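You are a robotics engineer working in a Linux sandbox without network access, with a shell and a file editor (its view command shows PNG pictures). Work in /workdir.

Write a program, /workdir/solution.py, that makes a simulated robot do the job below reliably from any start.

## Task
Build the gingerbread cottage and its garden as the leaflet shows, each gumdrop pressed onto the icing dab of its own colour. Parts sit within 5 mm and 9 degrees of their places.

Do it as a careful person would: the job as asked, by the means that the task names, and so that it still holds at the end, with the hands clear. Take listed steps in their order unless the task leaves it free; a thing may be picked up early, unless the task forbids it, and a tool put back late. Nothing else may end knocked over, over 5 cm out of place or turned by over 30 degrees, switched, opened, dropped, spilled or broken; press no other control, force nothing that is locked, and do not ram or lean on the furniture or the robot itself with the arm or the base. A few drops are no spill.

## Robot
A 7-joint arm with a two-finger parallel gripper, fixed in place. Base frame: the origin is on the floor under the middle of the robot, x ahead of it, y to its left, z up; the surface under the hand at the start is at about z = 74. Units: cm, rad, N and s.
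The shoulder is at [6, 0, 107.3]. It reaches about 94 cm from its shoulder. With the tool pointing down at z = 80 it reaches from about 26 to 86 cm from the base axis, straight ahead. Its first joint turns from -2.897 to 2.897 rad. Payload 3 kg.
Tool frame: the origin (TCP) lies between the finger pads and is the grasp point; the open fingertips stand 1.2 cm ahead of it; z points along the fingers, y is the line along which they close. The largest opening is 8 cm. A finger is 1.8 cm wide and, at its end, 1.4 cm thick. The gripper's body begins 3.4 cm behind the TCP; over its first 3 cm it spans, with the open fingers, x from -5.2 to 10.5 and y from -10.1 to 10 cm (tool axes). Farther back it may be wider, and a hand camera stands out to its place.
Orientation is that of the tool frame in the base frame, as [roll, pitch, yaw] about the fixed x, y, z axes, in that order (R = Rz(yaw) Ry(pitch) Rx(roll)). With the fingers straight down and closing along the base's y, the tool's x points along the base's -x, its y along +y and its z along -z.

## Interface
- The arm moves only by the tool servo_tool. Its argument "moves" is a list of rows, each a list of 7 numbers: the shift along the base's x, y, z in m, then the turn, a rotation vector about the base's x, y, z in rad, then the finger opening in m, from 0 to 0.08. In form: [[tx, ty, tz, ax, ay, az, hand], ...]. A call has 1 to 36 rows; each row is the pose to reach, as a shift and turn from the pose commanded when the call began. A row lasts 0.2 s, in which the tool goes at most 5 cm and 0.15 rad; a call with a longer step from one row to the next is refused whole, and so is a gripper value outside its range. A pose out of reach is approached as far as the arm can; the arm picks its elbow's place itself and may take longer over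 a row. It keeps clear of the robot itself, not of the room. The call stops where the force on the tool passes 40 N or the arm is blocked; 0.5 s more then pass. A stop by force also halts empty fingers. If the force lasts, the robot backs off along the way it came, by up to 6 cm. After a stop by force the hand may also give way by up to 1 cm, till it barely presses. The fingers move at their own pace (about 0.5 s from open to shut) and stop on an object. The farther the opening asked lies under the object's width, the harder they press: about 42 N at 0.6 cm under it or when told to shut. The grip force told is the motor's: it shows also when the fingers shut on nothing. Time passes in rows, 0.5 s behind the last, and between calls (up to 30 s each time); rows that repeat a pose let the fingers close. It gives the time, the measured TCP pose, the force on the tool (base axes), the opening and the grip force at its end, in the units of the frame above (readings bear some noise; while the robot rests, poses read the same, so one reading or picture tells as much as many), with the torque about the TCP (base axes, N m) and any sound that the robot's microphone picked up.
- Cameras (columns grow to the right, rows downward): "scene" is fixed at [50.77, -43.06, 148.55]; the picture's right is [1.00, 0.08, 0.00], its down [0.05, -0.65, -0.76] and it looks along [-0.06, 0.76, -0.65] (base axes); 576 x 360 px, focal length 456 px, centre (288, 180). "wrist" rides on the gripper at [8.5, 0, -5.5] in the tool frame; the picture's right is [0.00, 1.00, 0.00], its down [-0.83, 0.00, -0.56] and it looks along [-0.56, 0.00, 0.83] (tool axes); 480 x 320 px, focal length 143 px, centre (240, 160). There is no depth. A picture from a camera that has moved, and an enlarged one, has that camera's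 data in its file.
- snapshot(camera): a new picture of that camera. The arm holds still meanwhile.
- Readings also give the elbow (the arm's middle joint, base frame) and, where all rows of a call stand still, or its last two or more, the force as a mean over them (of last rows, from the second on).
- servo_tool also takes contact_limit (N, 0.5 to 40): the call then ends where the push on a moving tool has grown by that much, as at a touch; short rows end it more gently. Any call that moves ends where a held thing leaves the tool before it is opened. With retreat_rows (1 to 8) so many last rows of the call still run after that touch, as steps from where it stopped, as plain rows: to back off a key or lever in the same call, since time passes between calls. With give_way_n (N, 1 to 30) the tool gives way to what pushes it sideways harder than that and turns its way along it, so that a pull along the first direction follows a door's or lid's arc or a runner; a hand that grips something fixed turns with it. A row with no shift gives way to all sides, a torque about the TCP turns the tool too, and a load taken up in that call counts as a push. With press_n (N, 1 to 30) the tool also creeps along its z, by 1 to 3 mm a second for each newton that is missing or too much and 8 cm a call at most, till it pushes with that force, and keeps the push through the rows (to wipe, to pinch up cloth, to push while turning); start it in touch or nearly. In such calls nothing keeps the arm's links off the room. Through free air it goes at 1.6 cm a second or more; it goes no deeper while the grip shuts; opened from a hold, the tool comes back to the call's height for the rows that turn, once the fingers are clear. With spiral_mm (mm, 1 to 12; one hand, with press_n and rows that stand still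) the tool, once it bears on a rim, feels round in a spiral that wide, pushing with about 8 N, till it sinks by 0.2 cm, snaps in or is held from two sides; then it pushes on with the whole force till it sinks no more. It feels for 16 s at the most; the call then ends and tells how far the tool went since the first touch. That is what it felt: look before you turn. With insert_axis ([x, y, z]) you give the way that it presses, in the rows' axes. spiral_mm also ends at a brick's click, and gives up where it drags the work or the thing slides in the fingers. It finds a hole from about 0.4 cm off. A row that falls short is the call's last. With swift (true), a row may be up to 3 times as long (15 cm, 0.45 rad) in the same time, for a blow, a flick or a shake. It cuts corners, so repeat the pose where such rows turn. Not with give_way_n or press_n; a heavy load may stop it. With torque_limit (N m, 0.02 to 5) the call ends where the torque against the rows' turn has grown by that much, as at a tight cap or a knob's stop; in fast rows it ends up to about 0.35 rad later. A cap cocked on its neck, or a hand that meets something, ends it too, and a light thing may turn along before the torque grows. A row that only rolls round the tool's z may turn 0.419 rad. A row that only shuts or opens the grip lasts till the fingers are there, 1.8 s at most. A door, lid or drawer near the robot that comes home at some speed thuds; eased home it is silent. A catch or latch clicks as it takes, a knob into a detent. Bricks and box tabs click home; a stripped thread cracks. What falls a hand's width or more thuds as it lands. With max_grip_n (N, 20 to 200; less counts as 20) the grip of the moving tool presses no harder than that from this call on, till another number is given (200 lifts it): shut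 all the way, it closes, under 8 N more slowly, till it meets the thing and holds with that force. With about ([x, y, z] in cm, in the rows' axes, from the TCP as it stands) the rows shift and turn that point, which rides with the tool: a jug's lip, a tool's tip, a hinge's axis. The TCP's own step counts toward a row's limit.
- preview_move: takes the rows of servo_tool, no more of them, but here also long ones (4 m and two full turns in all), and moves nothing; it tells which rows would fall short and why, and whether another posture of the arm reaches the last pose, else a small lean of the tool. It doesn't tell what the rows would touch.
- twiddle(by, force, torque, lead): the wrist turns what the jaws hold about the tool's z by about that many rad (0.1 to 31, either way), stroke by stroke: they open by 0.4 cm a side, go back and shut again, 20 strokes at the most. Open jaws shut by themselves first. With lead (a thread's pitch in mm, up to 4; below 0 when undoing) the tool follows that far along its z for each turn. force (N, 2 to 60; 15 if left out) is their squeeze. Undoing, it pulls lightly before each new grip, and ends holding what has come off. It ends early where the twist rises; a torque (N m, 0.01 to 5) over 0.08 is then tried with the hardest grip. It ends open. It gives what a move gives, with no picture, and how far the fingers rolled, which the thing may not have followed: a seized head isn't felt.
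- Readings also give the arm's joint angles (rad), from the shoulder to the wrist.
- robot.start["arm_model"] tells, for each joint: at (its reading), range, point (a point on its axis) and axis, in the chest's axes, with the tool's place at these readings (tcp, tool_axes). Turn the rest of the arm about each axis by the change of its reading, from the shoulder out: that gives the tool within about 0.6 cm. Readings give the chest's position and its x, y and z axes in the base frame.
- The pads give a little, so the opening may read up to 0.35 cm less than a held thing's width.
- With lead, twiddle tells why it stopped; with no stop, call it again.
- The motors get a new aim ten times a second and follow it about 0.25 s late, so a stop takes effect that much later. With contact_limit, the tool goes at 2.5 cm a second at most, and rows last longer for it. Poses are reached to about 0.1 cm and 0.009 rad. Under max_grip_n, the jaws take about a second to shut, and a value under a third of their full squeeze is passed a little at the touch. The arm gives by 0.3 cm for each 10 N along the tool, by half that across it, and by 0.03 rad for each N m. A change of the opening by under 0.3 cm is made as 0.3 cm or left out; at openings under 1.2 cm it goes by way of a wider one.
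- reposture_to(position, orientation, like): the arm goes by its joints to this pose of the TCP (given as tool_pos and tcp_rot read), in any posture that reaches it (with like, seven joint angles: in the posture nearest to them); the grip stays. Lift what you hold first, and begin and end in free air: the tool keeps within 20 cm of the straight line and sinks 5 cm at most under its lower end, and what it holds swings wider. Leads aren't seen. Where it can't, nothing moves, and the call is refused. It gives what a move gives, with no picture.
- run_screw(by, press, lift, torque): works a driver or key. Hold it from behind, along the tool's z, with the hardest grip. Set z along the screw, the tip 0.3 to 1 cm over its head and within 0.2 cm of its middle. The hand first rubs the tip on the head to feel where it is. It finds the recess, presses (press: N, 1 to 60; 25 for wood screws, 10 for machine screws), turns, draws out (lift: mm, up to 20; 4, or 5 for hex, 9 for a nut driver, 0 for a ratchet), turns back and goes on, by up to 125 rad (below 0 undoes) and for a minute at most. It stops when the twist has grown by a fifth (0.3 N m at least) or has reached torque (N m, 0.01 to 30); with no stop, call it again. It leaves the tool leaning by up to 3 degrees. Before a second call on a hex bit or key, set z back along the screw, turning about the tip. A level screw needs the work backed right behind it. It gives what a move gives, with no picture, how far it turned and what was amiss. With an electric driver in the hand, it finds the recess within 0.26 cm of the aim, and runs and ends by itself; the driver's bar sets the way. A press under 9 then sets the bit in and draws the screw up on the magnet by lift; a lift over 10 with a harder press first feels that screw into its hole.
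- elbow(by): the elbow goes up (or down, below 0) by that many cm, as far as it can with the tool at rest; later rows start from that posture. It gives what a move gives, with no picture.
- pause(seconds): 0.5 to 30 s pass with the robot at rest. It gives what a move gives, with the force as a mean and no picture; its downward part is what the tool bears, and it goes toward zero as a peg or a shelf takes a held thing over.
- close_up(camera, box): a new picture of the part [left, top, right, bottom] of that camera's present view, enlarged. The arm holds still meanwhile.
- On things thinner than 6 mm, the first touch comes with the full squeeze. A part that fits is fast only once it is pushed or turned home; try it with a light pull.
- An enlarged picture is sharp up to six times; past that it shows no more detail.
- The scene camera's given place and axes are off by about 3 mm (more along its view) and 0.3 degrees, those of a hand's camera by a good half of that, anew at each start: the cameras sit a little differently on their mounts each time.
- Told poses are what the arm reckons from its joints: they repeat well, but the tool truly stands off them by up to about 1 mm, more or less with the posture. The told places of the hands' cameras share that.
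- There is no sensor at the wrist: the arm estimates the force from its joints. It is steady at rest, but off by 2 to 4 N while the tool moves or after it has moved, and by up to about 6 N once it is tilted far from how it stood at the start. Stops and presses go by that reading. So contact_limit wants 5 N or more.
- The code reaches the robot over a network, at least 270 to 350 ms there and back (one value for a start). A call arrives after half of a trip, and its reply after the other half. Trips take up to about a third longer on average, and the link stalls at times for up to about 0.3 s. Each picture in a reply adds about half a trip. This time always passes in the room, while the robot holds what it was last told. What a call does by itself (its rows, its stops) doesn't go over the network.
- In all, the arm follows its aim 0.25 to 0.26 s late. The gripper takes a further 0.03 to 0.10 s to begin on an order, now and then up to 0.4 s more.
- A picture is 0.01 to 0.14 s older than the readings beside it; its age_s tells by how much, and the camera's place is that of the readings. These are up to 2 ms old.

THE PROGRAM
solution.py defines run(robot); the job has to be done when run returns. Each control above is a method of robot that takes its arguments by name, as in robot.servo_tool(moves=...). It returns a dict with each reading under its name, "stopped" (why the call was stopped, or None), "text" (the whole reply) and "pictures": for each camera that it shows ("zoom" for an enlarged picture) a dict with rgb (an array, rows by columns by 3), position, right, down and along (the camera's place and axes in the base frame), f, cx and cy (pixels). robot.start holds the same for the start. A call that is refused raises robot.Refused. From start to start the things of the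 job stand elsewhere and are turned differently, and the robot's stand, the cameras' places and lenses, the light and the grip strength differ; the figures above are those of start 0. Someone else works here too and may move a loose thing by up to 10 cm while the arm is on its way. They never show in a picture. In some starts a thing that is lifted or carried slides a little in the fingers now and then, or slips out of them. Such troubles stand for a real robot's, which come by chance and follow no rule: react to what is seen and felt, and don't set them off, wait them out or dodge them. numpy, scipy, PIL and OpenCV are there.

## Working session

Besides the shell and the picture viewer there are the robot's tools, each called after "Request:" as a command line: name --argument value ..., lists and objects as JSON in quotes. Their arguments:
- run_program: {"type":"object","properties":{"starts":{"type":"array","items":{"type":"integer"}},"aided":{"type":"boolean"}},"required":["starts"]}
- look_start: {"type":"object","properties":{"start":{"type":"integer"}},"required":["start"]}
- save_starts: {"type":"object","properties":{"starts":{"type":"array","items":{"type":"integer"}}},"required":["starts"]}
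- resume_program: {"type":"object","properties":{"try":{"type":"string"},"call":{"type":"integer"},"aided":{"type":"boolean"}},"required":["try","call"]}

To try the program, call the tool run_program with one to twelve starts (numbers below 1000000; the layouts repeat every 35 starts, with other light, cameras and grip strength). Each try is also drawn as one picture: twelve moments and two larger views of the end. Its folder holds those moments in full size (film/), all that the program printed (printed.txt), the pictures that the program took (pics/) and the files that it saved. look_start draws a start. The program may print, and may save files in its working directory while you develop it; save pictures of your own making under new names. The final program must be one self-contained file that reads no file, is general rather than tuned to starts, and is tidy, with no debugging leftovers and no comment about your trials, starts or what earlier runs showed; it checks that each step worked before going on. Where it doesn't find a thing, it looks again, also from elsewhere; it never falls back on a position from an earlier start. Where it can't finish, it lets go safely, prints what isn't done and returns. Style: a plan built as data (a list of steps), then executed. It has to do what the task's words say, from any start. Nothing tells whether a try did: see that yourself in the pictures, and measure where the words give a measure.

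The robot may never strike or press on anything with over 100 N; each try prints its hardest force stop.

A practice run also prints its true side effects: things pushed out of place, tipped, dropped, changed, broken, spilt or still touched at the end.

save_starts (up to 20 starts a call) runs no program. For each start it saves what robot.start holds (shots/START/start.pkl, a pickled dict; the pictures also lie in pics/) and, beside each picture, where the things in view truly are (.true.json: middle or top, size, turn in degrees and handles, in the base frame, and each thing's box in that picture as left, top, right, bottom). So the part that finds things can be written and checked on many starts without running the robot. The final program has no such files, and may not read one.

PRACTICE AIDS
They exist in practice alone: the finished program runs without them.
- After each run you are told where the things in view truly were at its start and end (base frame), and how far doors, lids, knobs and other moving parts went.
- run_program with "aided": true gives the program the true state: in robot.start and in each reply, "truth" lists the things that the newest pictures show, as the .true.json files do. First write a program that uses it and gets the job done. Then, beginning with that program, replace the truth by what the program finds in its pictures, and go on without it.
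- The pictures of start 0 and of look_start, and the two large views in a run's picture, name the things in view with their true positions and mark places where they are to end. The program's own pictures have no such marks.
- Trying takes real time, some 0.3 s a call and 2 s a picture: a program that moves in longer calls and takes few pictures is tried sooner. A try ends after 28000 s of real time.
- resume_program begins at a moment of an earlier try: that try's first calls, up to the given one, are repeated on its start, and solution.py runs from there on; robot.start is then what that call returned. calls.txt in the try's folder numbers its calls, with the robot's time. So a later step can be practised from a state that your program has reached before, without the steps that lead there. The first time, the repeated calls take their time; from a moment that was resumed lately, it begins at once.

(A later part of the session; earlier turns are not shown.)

```bash
cd /workdir && cat src/b_shapes.py src/e_plan.py
```

```text
# ------------------------------------------------------------------ shapes

class Prism:
    """An outline in the x-y plane of `frame`, drawn out along its z from low to high."""

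    def __init__(self, colour, outline, low, high, frame=np.eye(4)):
        outline = np.array(outline, float)
        ahead = np.roll(outline, -1, 0)
        if (outline[:, 0] * ahead[:, 1] - outline[:, 1] * ahead[:, 0]).sum() < 0:
            outline = outline[::-1]
        self.colour, self.outline, self.low, self.high, self.frame = colour, outline, low, high, frame
        self.sides = np.roll(outline, -1, 0) - outline
        self.rings = apply(frame, [[[x, y, z] for x, y in outline] for z in (low, high)])

    def placed(self, T):
        return Prism(self.colour, self.outline, self.low, self.high, T @ self.frame)

    def edges(self, pitch):
        """Points along the edges, each with the edge's direction and its two faces' normals."""
        normals = unit(np.c_[self.sides[:, 1], -self.sides[:, 0], np.zeros(len(self.sides))]) @ self.frame[:3, :3].T
        axis, rows = self.frame[:3, 2], []
        for k, normal in enumerate(normals):
            (a, b), (c, d) = self.rings[:, k], self.rings[:, (k + 1) % len(normals)]
            for start, end, other in ((a, c, -axis), (b, d, axis), (a, b, normals[k - 1])):
                length = np.linalg.norm(end - start)
                if length > 0.22:
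                    count = max(1, round(length / pitch))
                    for share in (np.arange(count) + 1) / (count + 1):
                        rows.append([start + share * (end - start), (end - start) / length, normal, other])
        return np.reshape(rows, (-1, 4, 3))

    def cloud(self, pitch=0.7):
        """Points over both ends and the edges, for clearances."""
        low, high = self.outline.min(0), self.outline.max(0)
        grid = np.mgrid[low[0] + 0.2:high[0]:1.5 * pitch, low[1] + 0.2:high[1]:1.5 * pitch].reshape(2, -1).T
        grid = grid[self.contains(grid)]
        ends = [apply(self.frame, np.c_[grid, np.full(len(grid), z)]) for z in (self.low, self.high)]
        return np.concatenate([*self.rings, self.edges(pitch)[:, 0], *ends])

    def crossings(self, a, b):
        way, to = (b - a)[:, None], self.outline[None] - a[:, None]
        det = way[..., 0] * self.sides[:, 1] - way[..., 1] * self.sides[:, 0] + 1e-12
        t = (to[..., 0] * self.sides[:, 1] - to[..., 1] * self.sides[:, 0]) / det
        s = (to[..., 0] * way[..., 1] - to[..., 1] * way[..., 0]) / det
        return ((t >= 0) & (t < 1) & (s >= 0) & (s < 1)).sum(1)

    def contains(self, points):
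        return self.crossings(points, points + [313.7, 171.3]) % 2 == 1

    def hides(self, eye, points):
        """Which of the points can't be seen from eye because of this prism."""
        back = inv(self.frame)
        eye, way = apply(back, eye), apply(back, points) - apply(back, eye)
        ends = (np.array([[self.low], [self.high]]) - eye[2]) / (way[:, 2] + 1e-12)
        near, far = np.maximum(ends.min(0), 0), np.minimum(ends.max(0), 1)
        a, b = (eye[:2] + way[:, :2] * np.clip(t, 0, 1)[:, None] for t in (near, far))
        return (near < far) & ((self.crossings(a, b) > 0) | self.contains(a))


class Shape:
    """Prisms, the first one lowest, and marks: points on edges that show in a picture."""

    def __init__(self, prisms, marks=None, pitch=0.3):
        self.prisms = prisms
        marks = marks or [(prism.colour, prism.edges(pitch)) for prism in prisms]
        self.marks = np.concatenate([rows for _, rows in marks])
        self.colours = np.concatenate([[colour] * len(rows) for colour, rows in marks])
        self.cloud = np.concatenate([prism.cloud() for prism in prisms])
        self.low, self.high = self.cloud.min(0), self.cloud.max(0)
        self.middle = (self.low + self.high) / 2

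    def placed(self, T):
        return [prism.placed(T) for prism in self.prisms]


def rectangle(x0, x1, y0, y1):
    return [(x0, y0), (x1, y0), (x1, y1), (x0, y1)]


def block(colour, x0, x1, y0, y1, z0, z1):
    return Prism(colour, rectangle(x0, x1, y0, y1), z0, z1)


def circle(radius, x=0.0, y=0.0, count=16):
    angles = np.arange(count) * 2 * np.pi / count
    return np.c_[x + radius * np.cos(angles), y + radius * np.sin(angles)]


def plate(colour, half):
    """An upright biscuit, given by the right half of its outline, with its foot's middle at the origin."""
    outline = half + [(-x, z) for x, z in half[::-1] if x]
    return Shape([Prism(colour, outline, -0.3, 0.3, rot(x=np.pi / 2))], pitch=0.2)


def notch(x, mouth, floor):
    lip = mouth + np.sign(floor - mouth) * 0.28
    return [(x - 0.53, mouth), (x - 0.34, lip), (x - 0.34, floor), (x + 0.34, floor), (x + 0.34, lip), (x + 0.53, mouth)]


def gumdrop(colour):
    """A stack of discs; its marks lie on the smooth skin, with normals a little to either side."""
    profile = np.array([(1.02, 0), (1.01, 0.4), (1.0, 0.8), (0.98, 1.25), (0.88, 1.54), (0.7, 1.78), (0.37, 1.92), (0, 1.95)])
    discs = [Prism(colour, circle(r1), z0, z1) for (_, z0), (r1, z1) in zip(profile[:-2], profile[1:])]
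    rows = []
    for k, (radius, z) in enumerate(profile[:-1]):
        below = np.array([0, -1.0]) if k == 0 else unit((profile[k] - profile[k - 1])[::-1] * [1, -1])
        above = unit((profile[k + 1] - profile[k])[::-1] * [1, -1])
        for angle in np.arange(32) * np.pi / 16:
            turn, side = rot(z=angle)[:3, :3], np.pi / 32
            rows.append(np.array([[radius, 0, z], [0, 1, 0], [below[0], 0, below[1]], [above[0], 0, above[1]]]) @ turn.T)
            middle, along = (profile[k] + profile[k + 1]) / 2, unit(profile[k + 1] - profile[k])
            rows.append(np.array([[middle[0], 0, middle[1]], [along[0], 0, along[1]],
                                  [above[0], -side, above[1]], [above[0], side, above[1]]]) @ turn.T)
    return Shape(discs, [(colour, np.array(rows))])


def rim(prism, pitch, side):
    """Marks round the prism's top that count as an outline from anywhere above; side is -1 round a hole."""
    rows = prism.edges(pitch)
    rows = rows[rows[:, 3, 2] > 0.5]
    rows[:, 2] = 0.01 * side * rows[:, 2] - UP
    return rows


def board():
    """The cake board, with the middle of its iced top at the origin."""
    slots = [block("dark", x - a, x + a, y - b, y + b, -0.01, 0) for x, y, a, b in SLOTS]
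    dabs = [Prism(colour, circle(1.21, x, y, 24), 0, 0.2) for colour, (x, y) in DABS.items()]
    marks = [("white", rim(slot, 0.3, -1)) for slot in slots] + [(dab.colour, dab.edges(0.4)) for dab in dabs]
    marks.append(("foil", rim(block("foil", -14.48, 14.48, -11.98, 11.98, -1.21, -1.2), 1.2, 1)))
    return Shape([block("white", -14, 14, -11.5, 11.5, -2, -0.01)] + slots + dabs, marks)


SLOTS = [(-8.7, 3.5, 0.33, 6.46), (-0.3, 3.5, 0.33, 6.46), (-6.1, -3.4, 0.33, 1.26),
         (9.0, 5.5, 1.46, 0.33), (-10.0, -9.5, 3.06, 0.33), (1.2, -9.5, 3.06, 0.33)]
DABS = {"red": (2.5, -5.2), "yellow": (7.0, -3.0), "green": (7.5, -8.0), "purple": (11.6, -5.2)}
GABLE = notch(4.2, 0, 3.1) + [(5.8, 0), (5.8, 2.8), (6.67, 3.35), (7.78, 4.62), (7.22, 5.1), (6.56, 4.48), (0.2, 9.8)]
BOUGHS = [(1.4, 1.2), (3.2, 1.2), (1.8, 3.4), (2.6, 3.4), (1.35, 5.4), (1.9, 5.4)]
SHAPES = {
    "board": board(),
    "wall": plate("biscuit", [(6.4, 0), (6.4, 6.9)] + notch(4.8, 6.9, 3.9)[::-1]),
    "window gable": plate("biscuit", GABLE),
    "doorway gable": plate("biscuit", [(0, 4.3), (0.92, 3.92), (1.3, 3.0), (1.3, 0)] + GABLE),
    "door": plate("red", [(1.2, 0), (1.2, 3.9), (1.11, 4.36), (0.85, 4.75), (0.46, 5.01), (0, 5.1)]),
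    "forked tree": plate("fir", [(1.4, 0)] + [(x, z + 1) for x, z in BOUGHS] + [(0.95, 8)] + notch(0, 8, 4.4)[:2:-1]),
    "pointed tree": plate("fir", notch(0, 0, 3.6)[3:] + [(1.4, 0)] + BOUGHS + [(0, 8.6)]),
    "fence": plate("biscuit", [(3, 0), (3, 3.4), (2.25, 4.2), (1.5, 3.4), (0.75, 4.2), (0, 3.4)]),
    "roof": Shape([block("biscuit", -4.15, 4.15, -6.4, 6.4, 0, 0.6)]
                  + [block("pink", -0.83, 0.83, y - 0.83, y + 0.83, 0.6, 2.0) for y in (-4, 0, 4)]),
    "wafer": Shape([Prism("wafer", circle(0.7), -6, 6, shift(z=0.7) @ rot(y=np.pi / 2))]),
    "big rack": Shape([block("dark", -6.45, 6.45, -8.0, 8.0, 0, 2.0)]),
    "small rack": Shape([block("dark", -3.7, 3.7, -8.9, 8.9, 0, 2.0)]),
    "leaflet": Shape([Prism("paper", rectangle(-21, 21, 0, 29.7), -0.3, 0, rot(x=1.09))], pitch=1.0),
    **{colour + " gumdrop": gumdrop(colour) for colour in DABS},
}
RACKS = {
    "big rack": [("wall", -5.7), ("wall", -1.9), ("window gable", 1.9), ("doorway gable", 5.7)],
    "small rack": [("forked tree", -7.2), ("pointed tree", -3.6), ("door", 0), ("fence", 3.6), ("fence", 7.2)],
}


def hand_boxes(gap):
    """The hand as boxes (x0, x1, y0, y1, z0, z1) in the tool's frame: fingers first."""
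    finger = [(0.9, 0, 1.4, -0.7, 1.2), (1.0, 0.7, 1.8, -1.3, -0.7), (1.0, 1.0, 2.2, -1.9, -1.3), (1.1, 1.1, 2.6, -3.4, -1.9)]
    boxes = [(-x, x, *sorted((side * (gap / 2 + a), side * (gap / 2 + b))), z0, z1)
             for x, a, b, z0, z1 in finger for side in (-1, 1)]
    return np.array(boxes + [(-2.0, 2.0, -10.1, 10.1, -6.0, -3.4), (-3.0, 3.0, -10.3, 10.3, -11, -6.0),
                             (-5.3, -2.0, -2.5, 2.5, -7.0, -3.4), (6.8, 10.7, -1.6, 1.6, -9.5, -4.6),
                             (2.0, 7.0, -1.0, 1.0, -9.5, -6.5), (-6.0, 6.0, -6.0, 6.0, -28, -10.5)])


def pads(gap):
    """The two dark finger pads in the tool's frame."""
    outline = [(-0.9, -0.6), (0.9, -0.6), (0.9, 0.88), (0.58, 1.2), (-0.58, 1.2), (-0.9, 0.88)]
    return Shape([Prism("dark", outline, low, low + 0.95, rot(x=np.pi / 2)) for low in (gap / 2, -gap / 2 - 0.95)], pitch=0.15)


# ------------------------------------------------------------------ the plan

Grip = namedtuple("Grip", "holds opening squeeze width turns")
# depth: how far the part sinks in; play: how far the hand may end short; corner: the one that enters a slot first
Way = namedtuple("Way", "entry descent depth play corner press", defaults=(0.0, 0.7, None, False))
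# onto: the biscuits that the part locks into, if they are still free to lean
Step = namedtuple("Step", "part goal way onto", defaults=(None,))

LEANS = np.arange(-5, 6) * 0.15


def holds(xs, zs, headings=(np.pi,), tilts=LEANS, rolls=(0,), cost=0.0, off_centre=0.015, shallow=0.3):
    """Poses of the tool in a part's axes, with the pads' middle at x, z; the first of each is the best liked."""
    return [(cost + off_centre * x ** 2 + shallow * (z - zs[0]) + 2 * abs(roll),
             shift(x, 0, z) @ hand_down(heading, tilt) @ rot(x=roll) @ shift(z=-0.3))
            for x, z, heading, tilt, roll in itertools.product(xs, zs, headings, tilts, rolls)]


def by_faces(xs, zs, opening=1.5, ends=()):
    options = [hold for places, tilts in ((xs, LEANS), (ends, LEANS / 4))
               for hold in holds(places, zs, (np.pi, 0), tilts, off_centre=0.25, shallow=1.3)]
    return Grip(options, opening, (1.0, 0.46), 0.6, 2)


# opening and squeeze: what the jaws are asked for in turn (a short last stroke spares a biscuit);
# width: of the part between them; turns: the ways round in which it is the same
GRIPS = {
    "wall": by_faces([0], [6.35]),
    "window gable": by_faces([0], [8.7, 9.2]),
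    "doorway gable": by_faces([0], [8.7, 9.2]),
    "door": by_faces([0, 0.6, -0.6], [4.7, 5.0, 5.25], 1.3),
    "forked tree": by_faces([0], [7.2, 7.6]),
    "pointed tree": by_faces([0], [8.2]),
    "fence": by_faces([0, 0.75, -0.75, 1.5, -1.5, 2.2, -2.2], [3.0, 3.3, 3.6, 3.9], ends=[2.8, -2.8]),
    "roof": Grip(holds([0], [1.85], tilts=LEANS + 0.05) + holds([0], [1.85], tilts=LEANS - 0.05)
                 + holds([0], [2.0], (np.pi / 2,), cost=0.3), 2.5, (1.44,), 1.66, 2),
    "wafer": Grip(holds([0, 2.5, -2.5, 4.5, -4.5], [1.12, 1.35], rolls=(0, 0.13, -0.13, 0.24, -0.24)), 2.4, (1.2,), 1.4, 2),
    **{colour + " gumdrop": Grip(holds([0], [1.42, 1.65]), 3.2, (1.75,), 2.0, 24) for colour in DABS},
}


def into_slot(shape, goal):
    """One corner of the foot enters first and is pushed against the slot's end, which guides the other corner in.

    The part drops the last bit, as bending snaps it.
    """
    reach = np.abs(shape.cloud[shape.cloud[:, 2] < 0.1, 0]).max()
    slant = np.clip(0.3 / reach, 0.08, 0.22)

    def corner(inward, height, tilt):
        return goal @ shift(reach - inward, 0, height) @ rot(y=tilt) @ shift(-reach)

    descent = [corner(0.3, 0.6, slant), corner(-0.2, 0.6, slant), corner(-0.25, 0.55, 0.65 * slant),
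               corner(-0.3, 0.45, 0.3 * slant), goal @ shift(0.3, 0, 0.33) @ rot(y=-0.12 / shape.high[2])]
    return Way(corner(0.3, 1.35, slant), descent, 1.0, 0.125, np.array([reach, 0, 0]))


def over_notches(top, depth):
    """Down from above the other biscuits' top; at depth the notches begin to close round the biscuits."""
    def way(_, goal):
        return Way(shift(z=top + 0.8) @ goal, [shift(z=depth + 0.3) @ goal, shift(z=0.2) @ goal], depth, 1.0)

    return way


def onto_rests(_, goal):
    return Way(shift(z=1.7) @ goal, [shift(z=0.22) @ goal])


def onto_icing(_, goal):
    return Way(shift(z=1.2) @ goal, [shift(z=0.05) @ goal], press=True)


def slot(index):
    x, y, half_x, half_y = SLOTS[index]
    return shift(x, y, -1.0) @ rot(z=np.pi / 2 * (half_y > half_x))


def roof(side):
    """A panel on the gables' slopes, against the stops at the eaves."""
    return HOUSE @ rot(z=side) @ shift(6.56, 0, 4.48) @ rot(y=np.radians(40)) @ shift(-4.15)


HOUSE = shift(-4.5, 3.5)
PLAN = [
    Step("wall", slot(0), into_slot),
    Step("wall", slot(1), into_slot),
    Step("window gable", HOUSE @ shift(y=4.8), over_notches(5.9, 2.9), "wall"),
    Step("doorway gable", HOUSE @ shift(y=-4.8), over_notches(5.9, 2.9)),
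    Step("door", slot(2), into_slot),
    Step("roof", roof(0), onto_rests),
    Step("roof", roof(np.pi), onto_rests),
    Step("wafer", HOUSE @ shift(z=9.9) @ rot(z=np.pi / 2), onto_rests),
    Step("forked tree", slot(3), into_slot),
    Step("pointed tree", slot(3) @ shift(z=1.0) @ rot(z=np.pi / 2), over_notches(7.0, 3.4), "forked tree"),
    Step("fence", slot(4), into_slot),
    Step("fence", slot(5), into_slot),
    *(Step(colour + " gumdrop", shift(*DABS[colour], 0.3), onto_icing) for colour in ("red", "yellow", "green", "purple")),
]
```

```bash
cd /workdir && cat src/f_build.py | head -520
```

```text
# ------------------------------------------------------------------ building

NUDGES = (0, 0, 0.05, -0.05, 0.1, -0.1)
GIVE = 0.03  # cm for each N on the tool


def distance(shape, A, B):
    """How far the shape's farthest-moved point lies apart between two poses."""
    return np.linalg.norm(apply(A, shape.cloud) - apply(B, shape.cloud), axis=1).max()


def stance(thing):
    """The thing's pose once the fingers have closed on it, which stands a leaning biscuit up."""
    T = thing.T
    return T @ rot(x=-np.arctan2(T[2, 1], T[2, 2])) if thing.on_edge else T


def ways_round(thing):
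    turns = GRIPS[thing.name].turns
    return [rot(z=2 * np.pi * k / turns) for k in range(turns)]


def awkwardness(tools, boxes, cloud):
    """What speaks against coming down to these poses of the hand: its lean and all that is near it."""
    tools = [shift(z=7) @ tools[0], shift(z=3) @ tools[0], *tools]
    room = np.min([clearance(T, boxes, cloud) for T in tools], 0)
    fingers, body = room[:8].min(), room[8:].min()
    return lean(tools[-1]) ** 2 + 3 * max(0, 0.5 - fingers) ** 2 + 2 * max(0, 1 - body) ** 2 + 3 * (body < 0.22) + 20 * (body < 0.1)


class Builder(Scene):
    """Carries out the steps of the plan."""

    def __init__(self, robot):
        super().__init__(robot)
        self.dragged = np.eye(4)
        self.gripped = None
        self.misses = 0

    def note(self, *a):
        pass

    def around(self, thing, T):
        """The points of all other things near the pose T."""
        cloud = self.obstacles(thing)
        return cloud[np.linalg.norm((cloud - T[:3, 3])[:, :2], axis=1) < 24]

    def strain(self, *tools):
        """Nothing if the arm reaches these poses, and some way above them, with ease; infinite if it doesn't at all."""
        for cost, margin, rise in ((0, 0.12, 9), (2, 0.04, 3)):
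            if all(self.arm.solve(T, margin) is not None for tool in tools for T in (tool, shift(z=rise) @ tool)):
                return cost
        return np.inf

    def choose(self, thing, step, failed):
        """The hold, and the ways round of the part and of its place, that suit both taking and placing it best, if any do."""
        grip = GRIPS[thing.name]
        boxes, body = hand_boxes(grip.opening), np.c_[thing.shape.low, thing.shape.high].reshape(1, 6)
        starts = [stance(thing) @ turn for turn in ways_round(thing)]
        goals = [self.board.T @ step.goal @ turn for turn in ways_round(thing)]
        ways = [step.way(thing.shape, goal) for goal in goals]
        at_start, at_goal = self.around(thing, starts[0]), self.around(thing, goals[0])
        built = [other for other in self.others(thing) if other.carrier is self.board]
        crowding = [20 * max(0, 0.4 - min([clearance(way.entry, body, other.cloud)[0] for other in built], default=1))
                    for way in ways]
        prisms = [prism for other in built for prism in other.shape.placed(other.T)]

        def taking(k, G):
            tool = starts[k] @ G
            return awkwardness([tool], boxes, at_start) + sum(abs(tool[:3, 1] @ T[:3, 1]) > 0.9 for T in failed), [tool]

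        def placing(k, G):
            entry, corner = ways[k].entry, ways[k].corner
            tools = [T @ G for T in (entry, *ways[k].descent[:2], ways[k].descent[-1])]
            cost = awkwardness(tools, boxes, at_goal) + crowding[k]
            if corner is not None:
                eye, corner = (entry @ G @ MOUNT)[:3, 3], apply(entry, [corner * 1.05])
                cost += 0.6 * any(prism.hides(eye, corner)[0] for prism in prisms + thing.shape.placed(entry))
                cost += 0.3 * (1 - unit(eye - corner[0])[2])
            return cost, tools

        def cheapest(rate, G, limit):
            found = (np.inf, 0)
            for (cost, tools), k in sorted(((rate(k, G), k) for k in range(grip.turns)), key=lambda option: option[0][0]):
                if cost < min(limit, found[0]):
                    found = min(found, (cost + self.strain(*tools), k))
            return found

        best = (12.0, None, 0, 0)
        for cost, G in sorted(grip.holds, key=lambda hold: hold[0] + lean(hold[1]) ** 2):
            if cost + lean(G) ** 2 < best[0]:
                take, start = cheapest(taking, G, best[0] - cost)
                place, goal = cheapest(placing, G, best[0] - cost - take) if take < np.inf else (np.inf, 0)
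                if cost + take + place < best[0]:
                    best = (cost + take + place, G, start, goal)
        cost, G, start, goal = best
        if G is None:
            return None
        self.note("choose", thing.name, cost, G[:3, 3], G[2, 0], G[0, 0])
        return G, ways_round(thing)[start], step.goal @ ways_round(thing)[goal]

    def better_places(self, rack):
        """Free places close to the rack's own, those first where its biscuits are easiest to get at."""
        arm, parts = self.arm, [thing for thing in self.others() if thing.carrier is rack]
        view, rest = self.camera.shoot(box_round(rack.T[:3, 3], 17)), self.obstacles(rack, *parts)
        tall, low = cKDTree(rest[rest[:, 2] > TABLE + 6, :2]), cKDTree(rest[rest[:, 2] < TABLE + 3, :2])
        ground = rack.T[:3, 3] + np.mgrid[-19:19:0.5, -19:19:0.5, 0:1].reshape(3, -1).T
        ground = ground[view.shows(ground, self.blockers(rack) + rack.shape.placed(rack.T))]
        ground = ground[likeness(view.sample(view.project(ground)[None])[0], "table") < 0.1]

        def covered(T):
            return (np.abs(apply(inv(T), ground)[:, :2]) < rack.shape.high[:2] + 0.5).all(1)

        def free(T):
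            return (covered(T) & ~covered(rack.T)).sum() < 6 and low.query(apply(T, rack.shape.cloud)[:, :2])[0].min() > 0.9

        def bother(T):
            places = apply(T, [part.local[:3, 3] for part in parts])
            return sum(max(0, arm.radius(place) - 76) ** 2 + max(0, 13 - tall.query(place[:2])[0]) ** 2 for place in places)

        places = [shift(far * np.cos(way), far * np.sin(way)) @ rack.T @ inv(self.dragged) @ rot(z=turn)
                  for far in (2.5, 4.2) for way in np.arange(16) * np.pi / 8 for turn in (0, 0.2, -0.2, 0.4, -0.4)]
        return sorted((T for T in places if all(map(free, arm.line(rack.T, T, 2.0, 0.3)))), key=bother)

    def within_reach(self, thing, step, T):
        """Whether the part could be taken and placed if its rack stood at T."""
        rack, now = thing.carrier, thing.carrier.T
        rack.T = T
        choice = self.choose(thing, step, [])
        rack.T = now
        return choice is not None

    def make_room(self, thing, step):
        """Drags the part's rack by one of its ends, never far from where it first stood, till the hand gets at the part."""
        arm, rack = self.arm, thing.carrier
        boxes, cloud = hand_boxes(8.0), self.obstacles(rack)
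        rest = self.obstacles(rack, *(other for other in self.things if other.carrier is rack))
        grips = [shift(0, y, 2.2) @ hand_down(heading, tilt)
                 for y in (7.2, 4.5, -4.5, -7.2) for heading in (np.pi / 2, -np.pi / 2) for tilt in LEANS]
        grips = sorted(((awkwardness([rack.T @ G], boxes, cloud), G) for G in grips), key=lambda grip: grip[0])
        for T in self.better_places(rack)[:30]:
            G = next((G for cost, G in grips
                      if cost + awkwardness([T @ G], boxes, rest) < 3 and not self.strain(rack.T @ G, T @ G)), None)
            if G is not None and self.within_reach(thing, step, T):
                arm.jaws(8.0)
                self.travel(shift(z=4) @ rack.T @ G)
                self.refit(rack, [self.camera.shoot(rack.cloud)], 0.5)
                self.note("drag", (inv(rack.T) @ T)[:3, 3], rotvec(inv(rack.T) @ T), G[:3, 3], lean(G))
                if not arm.move(shift(z=2) @ rack.T @ G, rack.T @ G, step=0.6, contact_limit=8):
                    arm.jaws(7.2)
                    arm.move(T @ G, step=0.4, contact_limit=12)
                    self.dragged = self.dragged @ inv(rack.T) @ arm.aim @ inv(G)
                    rack.T = arm.aim @ inv(G)
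                    arm.jaws(8.0)
                arm.move(shift(z=4) @ arm.aim, step=1.2)
                return

    def size_up(self, thing, G, overview=None):
        """Brings the open fingers above the part and measures it from there."""
        if thing.on_edge:
            self.arm.jaws(0.0)
        self.arm.jaws(GRIPS[thing.name].opening)
        self.travel(shift(z=3.5) @ stance(thing) @ G)
        view = self.camera.shoot(thing.cloud)
        if not (self.refit(thing, [view], 0.7, IN_RACK, 0.6) if thing.on_edge
                else self.refit(thing, [view], 0.6) and self.refit(thing, [overview, view], 0.4)):
            raise Trouble(f"the {thing.name} has been moved")

    def close_on(self, thing, G):
        """Lowers the fingers round the part and grips it."""
        arm, grip, tool = self.arm, GRIPS[thing.name], stance(thing) @ G
        mouth = shift(*(thing.T @ G - tool)[:3, 3]) @ tool
        arm.move(shift(z=3) @ mouth, shift(z=2) @ mouth, step=1.5)
        if arm.move(mouth, tool, step=0.6, contact_limit=8):
            raise Trouble(f"the fingers met something beside the {thing.name}")
        self.held, self.hold, self.gripped = thing, inv(G), inv(G)
        for opening in grip.squeeze:
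            arm.jaws(opening)
        self.note("gripped", arm.gap, arm.reply["finger_force"])
        if not self.has_hold() or abs(arm.gap - grip.width) > 0.05 + 0.05 * grip.width:
            self.let_go()
            raise Trouble(f"the fingers missed the {thing.name}")
        if thing.on_edge:
            off = inv(stance(thing)) @ self.camera.shoot(thing.cloud).tool @ inv(G)
            self.note("off", off[:3, 3], rotvec(off))
            self.hold = self.gripped = inv(pose(off[:3, 3] * [1, 0, 1], rotvec(off) * [0, 1, 0]) @ G)

    def take(self, thing, step, failed):
        """Finds the part, grips and lifts it. Returns its place on the board, the way round that suits the grip."""
        overview = self.locate(thing.carrier or thing)
        if thing.carrier and failed:
            overview = self.examine(thing)
        choice = self.choose(thing, step, failed)
        if choice is None:
            if thing.carrier and thing.carrier.name == "small rack":
                self.make_room(thing, step)
            raise Trouble(f"the {thing.name} can't be reached")
        G, turn, goal = choice
        thing.T = thing.T @ turn
        self.size_up(thing, G, overview)
        failed.append(stance(thing) @ G)
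        self.close_on(thing, G)
        self.arm.move(shift(z=0.5) @ self.arm.aim, shift(z=3.5) @ self.arm.aim, step=1.0)
        self.check_grip()
        return goal

    def straighten(self, thing):
        """Grips and frees a biscuit on the board if a miss has left it leaning."""
        place, choice = thing.local, self.choose(thing, thing.step, [])
        if choice is not None:
            G, turn, _ = choice
            thing.local = place @ turn
            try:
                self.size_up(thing, G)
                self.note("straighten", thing.T[2, 1])
                if abs(thing.T[2, 1]) > 0.025:
                    thing.local = place @ turn @ rot(x=thing.T[2, 1])
                    self.close_on(thing, G)
                    self.let_go()
            finally:
                thing.local = place

    def has_hold(self):
        return self.arm.grip_force > 0.6

    def check_grip(self):
        if not self.has_hold():
            raise Trouble(f"the {self.held.name} has slipped out of the fingers")

    def let_go(self):
        self.arm.jaws(GRIPS[self.held.name].opening)
        self.held = None
        self.arm.move(shift(z=0.6) @ self.arm.aim, shift(z=4) @ self.arm.aim, step=1.2)

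    def sites(self, goal, way):
        """The edges that the held biscuit has to meet: those of its slot, or of each biscuit that it locks into."""
        place, built = cKDTree(apply(goal, self.held.shape.cloud)), [other for other in self.others() if other.carrier is self.board]
        for thing in built if way.corner is None else [self.board]:
            T, colours = inv(self.board.T) @ thing.T, thing.shape.colours
            rows = thing.shape.marks @ T[:3, :3].T
            rows[:, 0] += T[:3, 3]
            near = (place.query(rows[:, 0])[0] < 1.9) & (colours != "foil")
            if near.any():
                yield Shape(self.board.shape.prisms[:1], [(colour, rows[near & (colours == colour)]) for colour in set(colours[near])])

    def sight(self, goal, way, afresh=False):
        """Measures the board and the part in the fingers together. Returns whether the board is where it was thought to be.

        A biscuit has to meet narrow openings, so for it the edges round those have the last word.
        """
        self.check_grip()
        thing, board, seen = self.held, self.board, True
        cloud, centre = apply(self.arm.aim @ self.hold, thing.shape.cloud), (board.T @ goal)[:3, 3]
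        views = [self.camera.shoot(np.r_[cloud, box_round(centre, 9 if afresh or not thing.on_edge else 3)])]
        if way.corner is not None and not afresh:
            views.append(self.camera.shoot(box_round(apply(board.T @ goal, way.corner + UP), 2)))
        if afresh or not thing.on_edge:
            seen = self.refit(board, views, 0.7 if afresh else 0.25, [0.3, 0.3, 0.03, 0.001, 0.001, 0.008])
        if seen and thing.on_edge:
            at = shift(*goal[:3, 3])
            fits = [adjust(views, site, lambda x, _: board.T @ at @ pose(x[:3], x[3] * UP) @ inv(at),
                           [0.1, 0.1, 0.02, 0.002], 0.35, self.blockers(board), blur=0.1) for site in self.sites(goal, way)]
            self.note("site", *(value for pair in fits for value in pair))
            numbers = np.mean([numbers for numbers, share in fits if share > 0.5] or np.zeros((1, 4)), 0)
            board.T = board.T @ at @ pose(numbers[:3], numbers[3] * UP) @ inv(at)
        blockers, slid = self.blockers(thing), 0.0
        if way.corner is None:
            slid = slide(views[0], thing.shape, self.gripped, blockers)
            slack = [0.08, 0.02, 0.08, 0.004, 0.006 if thing.on_edge else 0.03, 0.004, 0.01]
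        else:
            slack = [0.02, 0.02, 0.02, 0.004, 0.006, 0.004, 0.05 + 0.3 * np.sin(lean(self.arm.aim))]

        def hold(x):
            return pose(x[:3], x[3:6]) @ shift(z=slid) @ self.gripped @ shift(x[6])

        numbers, share = adjust(views, thing.shape, lambda x, view: view.tool @ hold(x), slack, 0.35, blockers)
        self.hold = hold(numbers)
        self.note("slid" if slid else "sight", seen, slid, share, numbers[:3], numbers[3:])
        return seen

    def reach_for(self, T):
        """The tool's pose that brings the held part to the pose T on the board."""
        return self.board.T @ T @ inv(self.hold)

    def hover(self, goal, way):
        """Carries the part to above its place, higher than all that is built, and makes sure of the board."""
        tallest = max(other.cloud[:, 2].max() for other in self.others() if self.board in (other, other.carrier))
        rise = max(3, tallest + 1.5 - apply(self.board.T @ way.entry, self.held.shape.cloud)[:, 2].min())
        for _ in range(2):
            self.travel(self.reach_for(shift(z=rise) @ way.entry))
            if self.sight(goal, way, afresh=True):
                return
            self.locate(self.board)

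    def peek(self, goal, way):
        """If the cottage hides the slot from the camera, draws the hand back for a look at it."""
        middle, entry = apply(self.board.T @ goal, [1.1 * UP]), self.reach_for(shift(z=way.depth + 0.5) @ goal)
        away = unit((entry - entry @ MOUNT)[:3, 3] * (1 - UP))
        prisms = [prism for other in self.others() if other.carrier is self.board for prism in other.shape.placed(other.T)]
        for back in (0, 7, 9):
            tool = shift(*back * away + 1.5 * UP) @ entry
            if not any(prism.hides((tool @ MOUNT)[:3, 3], middle)[0] for prism in prisms):
                if back and not self.strain(tool):
                    self.travel(tool)
                    self.sight(goal, way)
                return

    def line_up(self, goal, way):
        """Brings the held part to the start of its way in."""
        for _ in range(3):
            tool = self.reach_for(way.entry)
            self.arm.move(shift(z=0.6) @ tool, step=1.5)
            self.arm.move(tool, step=0.3)
            self.sight(goal, way)
            T = inv(self.board.T) @ self.arm.aim @ self.hold
            self.note("entry", (inv(way.entry) @ T)[:3, 3], distance(self.held.shape, T, way.entry))
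            if distance(self.held.shape, T, way.entry) < 0.2:
                return

    def sink(self, depth):
        """Takes note that the part hangs lower in the fingers by depth."""
        tool = self.arm.aim
        self.hold = self.gripped = inv(tool) @ shift(z=-depth) @ tool @ self.gripped

    def gauge(self, goal, way):
        """Stands the held biscuit on the icing beside its slot, which either shows or undoes a slide in the fingers."""
        arm, cloud = self.arm, self.around(self.held, self.board.T @ goal)
        self.hold = self.gripped
        tool = max((self.reach_for(goal @ shift(0, side, way.depth)) for side in (1.1, -1.1)),
                   key=lambda T: clearance(T, hand_boxes(arm.gap), cloud).min())
        arm.move(shift(z=2.2) @ tool, step=1.5)
        arm.move(shift(z=1.1) @ tool, step=0.4)
        stop = arm.move(tool, tool, step=0.2, contact_limit=8)
        self.note("gauge", stop and "STOP", arm.tool[2, 3] - tool[2, 3], arm.force)
        self.sink(max(0, arm.tool[2, 3] - tool[2, 3] - 0.04))
        arm.move(shift(z=0.5) @ arm.aim, step=0.25)
        self.sight(goal, way)

    def seat(self, goal, way):
        """Lowers the held part into its place; a hand that ends too high has met something on the way."""
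        arm = self.arm
        free, start, tools = arm.force[2], arm.aim, [self.reach_for(T) for T in (way.entry, *way.descent) for _ in range(2)]
        pace = dict(step=0.4) if way.corner is None else dict(step=0.14, swing=0.02)
        for poses in (tools, tools[-2:]):
            stop = arm.move(*poses, contact_limit=9, **pace)
            self.check_grip()
            short = arm.tool[2, 3] - tools[-1][2, 3] + GIVE * max(0, arm.force[2] - free)
            self.note("stage", stop and "STOP", short, arm.force[2] - free, (inv(tools[-1]) @ arm.tool)[:3, 3])
            if not (stop and way.play < short < 0.35):
                break
        if short > way.play:
            self.misses += 1
            self.sink(min(0, arm.tool[2, 3] - self.reach_for(shift(z=way.depth) @ goal)[2, 3]))
            arm.move(shift(z=max(0, start[2, 3] - arm.aim[2, 3])) @ arm.aim, step=0.6)
            raise Trouble(f"the {self.held.name} doesn't go into its place")

    def inspect(self, thing, goal):
        """Makes sure that the part that has been let go sits in its place."""
        thing.carrier, thing.local = self.board, goal
        self.examine(thing)
        error = inv(goal) @ thing.local
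        off, turned = np.linalg.norm(apply(error, thing.shape.middle) - thing.shape.middle), np.linalg.norm(rotvec(error))
        self.note("inspect", off, turned)
        if off > 0.38 or turned > 0.12:
            raise Trouble(f"the {thing.name} doesn't sit in its place")

    def press(self, thing):
        """Pushes on the gumdrop's top with the shut fingers, a little harder each time, until it snaps fast."""
        arm, top = self.arm, shift(*apply(thing.T, thing.shape.high[2] * UP))
        boxes, cloud, heading = hand_boxes(0.0), self.around(thing, top), arm.stance(arm.aim)[2]
        options = [(0.02 * abs(turn), top @ hand_down(heading + turn, tilt) @ shift(-0.58 * np.sign(tilt), 0, -1.2))
                   for turn in np.arange(-12, 12) * np.pi / 12 for tilt in LEANS]
        options.sort(key=lambda option: option[0] + awkwardness([shift(z=-0.2) @ option[1]], boxes, cloud))
        tool = next((T for _, T in options if not self.strain(T)), None)
        if tool is None:
            raise Trouble(f"the {thing.name} can't be reached")
        arm.jaws(0.0)
        self.travel(shift(z=1.5) @ tool)
        arm.move(shift(z=0.3) @ tool, step=0.6)
        for depth in np.arange(0.3, 2.0, 0.15):
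            stop = arm.move(shift(z=-depth) @ tool, shift(z=-depth) @ tool, step=0.15)
            self.note("press", lean(tool), depth, arm.force, arm.tool[2, 3] - tool[2, 3])
            if stop or "snap" in arm.heard or arm.force[2] > 28 or arm.tool[2, 3] < tool[2, 3] - 0.7:
                break
        arm.move(shift(z=0.5) @ tool, shift(z=4) @ tool, step=1.2)
        if "snap" not in arm.heard:
            raise Trouble(f"the {thing.name} doesn't snap on")

    def put_back(self):
        """Brings the held part down to where it came from; its rack may have been moved meanwhile."""
        arm, thing = self.arm, self.held
        if thing.carrier:
            self.locate(thing.carrier)
        self.travel(shift(z=3) @ stance(thing) @ inv(self.hold))
        view = self.camera.shoot(thing.carrier.cloud if thing.carrier else thing.cloud)
        if thing.carrier:
            self.refit(thing.carrier, [view], 0.4, [0.1, 0.1, 0.02, 0.001, 0.001, 0.003])
        tool = stance(thing) @ inv(self.hold)
        arm.move(shift(z=1.6) @ tool, step=0.5)
        arm.move(shift(z=0.15) @ tool, step=0.3, contact_limit=8)

    def recover(self):
        """Frees the hand after trouble."""
        arm, thing = self.arm, self.held
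        arm.move(shift(z=2) @ arm.aim, step=1.0)
        if thing and self.has_hold():
            self.put_back()
        if thing:
            if not thing.carrier:
                thing.T = shift(*(arm.aim[:3, 3] - thing.T[:3, 3])[:2]) @ thing.T
            self.let_go()

    def withdraw(self):
        """Lifts the hand well clear of everything."""
        arm = self.arm
        try:
            if self.held:
                self.recover()
            self.travel(shift(*arm.polar(arm.azimuth(arm.aim[:3, 3]), 50, TABLE + 34)) @ hand_down(arm.stance(arm.aim)[2]))
        except (Trouble, arm.robot.Refused) as trouble:
            print(f"The hand couldn't withdraw: {trouble}.")

    def do(self, step):
        """Carries out one step, starting it afresh after trouble."""
        thing = next(thing for thing in self.things if thing.name == step.part and thing.step is None)
        failed, self.misses, self.arm.heard = [], 0, ""
        for attempts_left in range(5, -1, -1):
            try:
                for other in self.things:
                    if self.misses and other.name == step.onto:
                        self.straighten(other)
                goal = self.take(thing, step, failed)
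                way = step.way(thing.shape, goal @ shift(y=NUDGES[self.misses]))
                self.hover(goal, way)
                if way.corner is not None:
                    self.peek(goal, way)
                    self.gauge(goal, way)
                self.line_up(goal, way)
                self.seat(goal, way)
                self.let_go()
                self.inspect(thing, goal)
                if way.press and "snap" not in self.arm.heard:
                    self.press(thing)
                if "crash" in self.arm.heard:
                    raise Trouble("something broke")
                thing.step, thing.local = step, goal
                return
            except Trouble as trouble:
                self.note("trouble", trouble)
                self.recover()
                if "crash" in self.arm.heard:
                    raise Trouble("something broke") from trouble
                if not attempts_left:
                    raise


def run(robot):
    builder, to_do = Builder(robot), list(PLAN)
    try:
        builder.survey()
        while to_do:
            builder.do(to_do[0])
            to_do.pop(0)
    except (Trouble, robot.Refused) as trouble:
        print(f"Stopped because {trouble}. Not done: {', '.join(step.part for step in to_do)}.")
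    builder.withdraw()
```

```bash
cd /workdir && cat src/c_view.py
```

```text
# ------------------------------------------------------------------ pictures

# log(red / green), log(blue / green), their spread, least and most brightness, all against the board's white
COLOURS = {
    "table": (0.07, -0.34, 0.06, 0.3, 2), "tray": (-0.42, 0.24, 0.2, 0.2, 2), "white": (0, 0, 0.06, 0.55, 2),
    "paper": (0.02, -0.09, 0.06, 0.45, 2), "dark": (-0.09, 0.05, 0.14, 0, 0.38), "biscuit": (0.48, -0.47, 0.11, 0.12, 2),
    "pink": (0.45, 0.19, 0.11, 0.3, 2), "wafer": (0.24, -0.5, 0.06, 0.3, 2), "fir": (-0.5, -0.48, 0.15, 0.08, 2),
    "red": (1.1, 0.0, 0.25, 0.2, 2), "yellow": (0.18, -1.25, 0.25, 0.3, 2), "green": (-0.75, -0.64, 0.2, 0.2, 2),
    "purple": (0.53, 0.68, 0.2, 0.15, 2), "foil": (0, 0.04, 0.06, 0.3, 2),
}
MOUNT = shift(8.5, 0, -5.56) @ rot(y=-0.597) @ rot(z=np.pi / 2)


def strangeness(rgb, colour):
    """How many spreads the white-balanced pixels lie from the colour."""
    red, blue, spread, least, most = COLOURS[colour]
    logs = np.log(rgb + 0.01)
    bright = rgb.max(-1)
    hue = np.hypot(logs[..., 0] - logs[..., 1] - red, (logs[..., 2] - logs[..., 1] - blue) / 1.3) / spread
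    return np.hypot(hue, np.maximum(np.maximum(least - bright, bright - most), 0) / 0.06)


def likeness(rgb, colour):
    return 1 / (1 + (strangeness(rgb, colour) / 1.7) ** 4)


class View:
    """One picture of the wrist camera, white-balanced, with the camera's corrected pose."""

    def __init__(self, picture, white, amend, gap):
        self.told = shift(*picture["position"])
        axes = np.array([picture[key] for key in ("right", "down", "along")]).T
        self.told[:3, :3] = Rotation.from_matrix(axes).as_matrix()
        self.f, self.centre = picture["f"], np.array([picture["cx"], picture["cy"]]) - 0.5
        self.rgb = (np.asarray(picture["rgb"]) / white).astype(np.float32)
        self.T = self.told @ amend
        self.tool = self.told @ inv(MOUNT)
        boxes = hand_boxes(gap)[:9] + [-0.15, 0.15, -0.05, 0.05, -0.1, 0.15]
        self.hand = [block("white", *box).placed(self.tool) for box in boxes]

    @property
    def eye(self):
        return self.T[:3, 3]

    def project(self, points):
        local = apply(inv(self.T), points)
        return self.centre + self.f * local[..., :2] / np.maximum(local[..., 2:], 0.05)

    def sample(self, pixels):
        pixels = pixels.astype(np.float32)
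        return cv2.remap(self.rgb, pixels[..., 0], pixels[..., 1], cv2.INTER_LINEAR, borderValue=(1, 0, 1))

    def shows(self, points, blockers=(), border=5):
        pixels = self.project(points)
        seen = ((pixels > border) & (pixels < np.array(self.rgb.shape[1::-1]) - border)).all(1)
        for prism in [*blockers, *self.hand]:
            seen[seen] = ~prism.hides(self.eye, points[seen])
        return seen

    def top_view(self, centre, half, scale):
        """The level plane through centre as this picture shows it: rows along y, columns along x."""
        steps = (np.arange(2 * half + 1) - half) / scale
        return self.sample(self.project(centre + np.dstack([*np.meshgrid(steps, steps), np.zeros((len(steps),) * 2)])))


def stencil(prisms, eye, centre, half, scale):
    """Which prism, counted from 1, the top view round centre would show at each pixel."""
    labels = np.zeros((2 * half + 1,) * 2, np.uint8)
    floor = prisms[0].rings[..., 2].max()
    for label, prism in enumerate(prisms, 1):
        rings = prism.rings.copy()
        if label > 1:
            rings[..., 2] = np.maximum(rings[..., 2], floor)
        flat = eye + (rings - eye) * ((centre[2] - eye[2]) / np.minimum(rings[..., 2:] - eye[2], -1))
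        low, high = np.round(((flat - centre)[..., :2] * scale + half) * 16).astype(np.int32)
        for polygon in (low, high, *np.stack([low, high, np.roll(high, -1, 0), np.roll(low, -1, 0)], 1)):
            cv2.fillPoly(labels, [polygon], label, shift=4)
    return labels


def match(view, prisms, near, radius, yaws, scale, taken):
    """The best score, and its pose, of the prisms' coloured silhouette over places round near and the yaws."""
    corners = np.concatenate([prism.rings.reshape(-1, 3) for prism in prisms])
    centre = near + UP * prisms[0].rings[..., 2].max()
    slant = np.linalg.norm((view.eye - near)[:2]) / (view.eye[2] - near[2])
    size = 1.25 * np.linalg.norm(corners[:, :2], axis=1).max() + np.ptp(corners[:, 2]) * min(slant, 1.5) + 1.5
    half, span = int(size * scale), int(np.ceil(radius * scale))
    top = view.top_view(centre, half + span, scale)
    colours = np.array([""] + [prism.colour for prism in prisms])
    maps = {colour: likeness(top, colour) for colour in set(colours[1:])}
    ground = np.maximum(likeness(top, "table"), likeness(top, "tray")) - maps[colours[1]]
    steps = (np.arange(2 * span + 1) - span) / scale
    places = near[:2] + np.dstack(np.meshgrid(steps, steps))
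    barred = np.zeros(places.shape[:2], bool)
    for T, extent in taken:
        barred |= (np.abs((places - T[:2, 3]) @ rot(z=yaw_of(T))[:2, :2]) < extent).all(2)
    best = (-1.0, shift(*near))
    for yaw in yaws:
        labels = stencil([prism.placed(shift(*near) @ rot(z=yaw)) for prism in prisms], view.eye, centre, half, scale)
        away = cv2.distanceTransform((labels == 0).astype(np.uint8), cv2.DIST_L2, 3)
        ring = ((away > 0) & (away <= max(0.7 * scale, 2))).astype(np.float32)
        masks = {colour: (colours[labels] == colour).astype(np.float32) for colour in maps}
        weights = {colour: mask.sum() ** 0.3 for colour, mask in masks.items() if mask.any()}
        body = sum(cv2.matchTemplate(maps[colour], masks[colour] * (weight / masks[colour].sum()), cv2.TM_CCORR)
                   for colour, weight in weights.items()) / sum(weights.values())
        scores = body * (1 + cv2.matchTemplate(ground, ring / ring.sum(), cv2.TM_CCORR)) / 2
        scores[barred] = -1
        where = np.unravel_index(scores.argmax(), scores.shape)
        if scores[where] > best[0]:
            best = (float(scores[where]), shift(*places[where], near[2]) @ rot(z=yaw))
    return best


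def search(view, prisms, near, radius, yaws, scale, taken=()):
    """Looks for a thing that stands within radius of near, but not in the `taken` rectangles (pose, half size)."""
    score, T = match(view, prisms, near, radius, yaws, scale, taken)
    if np.linalg.norm(T[:3, 3] - near) > 3:
        score, T = match(view, prisms, T[:3, 3], 4, yaws, scale, taken)
    fine = yaw_of(T) + np.arange(-3, 4) * 0.035 if len(yaws) > 1 else yaws
    return match(view, prisms, T[:3, 3], 1.2, fine, 2 * scale, taken)


def trace(view, shape, T, reach, blockers):
    """For the marks in view: their points, their normals in the picture and up to three edges found along those."""
    points, along, first, second = (shape.marks @ T[:3, :3].T).transpose(1, 0, 2)
    points = points + T[:3, 3]
    sight = unit(view.eye - points)
    facing = np.sort([(first * sight).sum(1), (second * sight).sum(1)], 0)
    outline = facing[0] <= 0
    crease = (facing[0] > 0.2) & ((first * second).sum(1) < 0.6)
    keep = (facing[1] > 0) & (outline | crease) & (np.abs((along * sight).sum(1)) < 0.995)
    outward = unit(first + second)
    keep[keep] = view.shows((points + 0.1 * outward + 0.05 * sight)[keep], [*shape.placed(T), *blockers])
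    for prism in blockers:
        alike = keep & outline & (shape.colours == prism.colour)
        if alike.any():
            keep[alike] = ~prism.hides(view.eye, (points + 0.06 * outward - 25 * sight)[alike])
    if not keep.any():
        return None
    points, along, outward, outline, colours = (a[keep] for a in (points, along, outward, outline, shape.colours))
    pixels = view.project(points)
    tangent = unit(view.project(points + 0.01 * along) - pixels)
    normal = tangent[:, ::-1] * [1, -1]
    normal *= np.sign(((view.project(points + 0.01 * outward) - pixels) * normal).sum(1))[:, None]
    zoom = view.f / apply(inv(view.T), points)[:, 2]
    limit = np.clip(reach * zoom, 2.0, 45)
    steps = np.arange(-np.ceil(limit.max()) - 4, np.ceil(limit.max()) + 4.1, 0.5)
    lines = pixels[:, None] + steps[:, None] * normal[:, None]
    profile = sum(view.sample(lines + side * tangent[:, None]) for side in (-1.2, 0, 1.2)) / 3
    smooth = ndimage.gaussian_filter1d(profile, 1.5, axis=1)
    slope = np.linalg.norm(ndimage.gaussian_filter1d(profile, 1.8, axis=1, order=1), axis=2)
    strange = np.zeros_like(slope)
    for colour in set(colours):
        strange[colours == colour] = strangeness(smooth[colours == colour], colour)
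    light = smooth.mean(2)
    inside, outside = np.roll(strange, 5, 1), np.roll(strange, -5, 1)
    drop = np.where((colours == "white")[:, None], (np.roll(light, 4, 1) - np.roll(light, -4, 1)) * 25, outside - inside)
    suits = np.where(outline[:, None], np.clip(drop / 2, 0, 1), 0.5 * (outside < 2.2)) * (inside < 2.6)
    peak = (slope > np.roll(slope, 1, 1)) & (slope >= np.roll(slope, -1, 1)) & (np.abs(steps) <= limit[:, None])
    merit = peak * suits * np.clip(slope / 0.03 - 0.2, 0, 1) ** 0.5 * (1 + np.minimum(slope, 0.1) * 5) / 1.5
    rows, picks = np.arange(len(points))[:, None], np.clip(np.argsort(-merit, 1)[:, :3], 1, len(steps) - 2)
    a, b, c = (slope[rows, picks + k] for k in (-1, 0, 1))
    offsets = steps[picks] + 0.5 * np.clip(0.5 * (a - c) / (a - 2 * b + c - 1e-9), -1, 1)
    return dict(points=shape.marks[keep, 0], normal=normal, zoom=zoom, noise=np.hypot(0.35, 0.015 * zoom), outline=outline,
                merit=merit[rows, picks], found=(pixels * normal).sum(1)[:, None] + offsets)


def misfit(view, sighting, T, tolerance, swell=0.0):
    """Each mark's distance from the likeliest edge, in units of its noise, and the weight that it earns."""
    noise = sighting["noise"][:, None]
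    expected = (view.project(apply(T, sighting["points"])) * sighting["normal"]).sum(1)[:, None]
    gaps = expected + swell * noise * sighting["outline"][:, None] - sighting["found"]
    weights = sighting["merit"] / (1 + (gaps / np.hypot(1.5 * noise, tolerance * sighting["zoom"][:, None])) ** 2) ** 2
    rows, picks = np.arange(len(gaps)), weights.argmax(1)
    return (gaps / noise)[rows, picks], weights[rows, picks]


def adjust(views, shape, place, slack, reach, blockers=(), blur=1.0):
    """Fits numbers, expected within slack of zero, so that the shape's edges meet those in the pictures.

    place(numbers, view) gives the shape's pose for a view. Blur may swell the outline a little in each picture.
    Returns the numbers and the share of the outline that was found.
    """
    count = len(slack)
    slack = np.r_[slack, np.full(len(views), blur)]
    numbers = np.zeros(len(slack))
    for scope in (reach, reach / 2, min(reach / 4, 0.1)):
        sightings = [(k, view, trace(view, shape, place(numbers[:count], view), scope, blockers))
                     for k, view in enumerate(views, count)]
        sightings = [entry for entry in sightings if entry[2]]
        for tolerance in scope * np.array([0.8, 0.5, 0.3, 0.15, 0.1]):
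            normal, pull = np.eye(len(slack)), -numbers / slack
            for k, view, sighting in sightings:
                gaps, weights = misfit(view, sighting, place(numbers[:count], view), tolerance, numbers[k])
                tries = numbers[:count] + 1e-3 * np.r_[np.zeros((1, count)), np.diag(slack[:count])]
                pixels = np.array([view.project(apply(place(row, view), sighting["points"])) for row in tries])
                slopes = np.zeros((len(gaps), len(slack)))
                slopes[:, :count] = (((pixels[1:] - pixels[0]) * sighting["normal"]).sum(2) * 1e3 / sighting["noise"]).T
                slopes[:, k] = sighting["outline"] * blur
                weights = weights * min(1, 40 / len(gaps)) / (1 + (tolerance / 0.06) ** 2)
                normal += slopes.T @ (slopes * weights[:, None])
                pull -= slopes.T @ (gaps * weights)
            numbers = numbers + slack * np.linalg.solve(normal, pull)
    hits = []
    for k, view, sighting in sightings:
        gaps, weights = misfit(view, sighting, place(numbers[:count], view), 0.03, numbers[k])
        hits += list(((np.abs(gaps) < 3.5) & (weights > 0.01))[sighting["outline"]])
    return numbers[:count], sum(hits) / max(len(hits), 12)


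def fit(views, shape, T, slack, reach, blockers=()):
    """The shape's pose near T; slack is how far it may be shifted along and turned about its own axes."""
    numbers, share = adjust(views, shape, lambda x, view: T @ pose(x[:3], x[3:]), slack, reach, blockers)
    return T @ pose(numbers[:3], numbers[3:]), share


def slide(view, shape, hold, blockers):
    """How far a held part has slid out along the fingers, going by the ends of its outline."""
    slides = np.arange(-0.1, 1.0, 0.025)
    sighting = trace(view, shape, view.tool @ shift(z=0.35) @ hold, 0.7, blockers)
    if sighting is None:
        return 0.0
    expected = np.array([(view.project(apply(view.tool @ shift(z=z) @ hold, sighting["points"])) * sighting["normal"]).sum(1)
                         for z in slides])
    rate = np.abs(expected[-1] - expected[0]) / np.ptp(slides) + 1e-6
    gaps = (expected[..., None] - sighting["found"]) / rate[:, None]
    votes = (sighting["merit"] / (1 + (gaps / 0.08) ** 2) ** 2).max(2)
    scores = votes[:, sighting["outline"] & (rate > 0.3 * sighting["zoom"])].sum(1)
    return slides[scores.argmax()] if scores.max() > scores[np.abs(slides) < 0.13].max() + 0.9 else 0.0


class Camera:
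    """The wrist camera. Every picture also tells the arm where its commanded pose really lies."""

    def __init__(self, arm):
        self.arm = arm
        self.white = np.array([200.0, 200.0, 195.0])
        self.amend = np.eye(4)
        self.lens = View(arm.robot.start["pictures"]["wrist"], self.white, self.amend, arm.gap)

    def shoot(self, points):
        """A picture that is enlarged to just hold the points."""
        size = np.array(self.lens.rgb.shape[1::-1], float)
        self.lens.T = self.arm.aim @ MOUNT
        pixels = np.clip(self.lens.project(points), 0, size)
        half = size * np.clip(1.12 * (np.ptp(pixels, axis=0) / size).max(), 1 / 6, 1) / 2
        middle = np.clip((pixels.min(0) + pixels.max(0)) / 2, half, size - half)
        reply = self.arm.robot.close_up(camera="wrist", box=[float(v) for v in (*middle - half, *middle + half)])
        view = View(reply["pictures"]["zoom"], self.white, self.amend, self.arm.gap)
        self.arm.rebase(view.tool)
        return view

    def balance(self, view, whites):
        """Takes these colours of the picture as white, in it and from now on."""
        tint = np.median(whites, 0)
        view.rgb /= tint
        self.white = self.white * tint

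    def calibrate(self):
        """Finds how the camera sits on its mount from where it sees the finger pads."""
        gap = self.arm.jaws(3.0)
        view = self.shoot(apply(self.arm.aim, 1.2 * pads(gap).cloud))
        view.hand = view.hand[2:]
        numbers, share = adjust([view], pads(gap), lambda x, _: view.told @ inv(pose(x[:3], x[3:])) @ inv(MOUNT),
                                [0.15] * 3 + [0.002] * 3, 0.4)
        if share > 0.5:
            self.amend = pose(numbers[:3], numbers[3:])
        return share > 0.5
```

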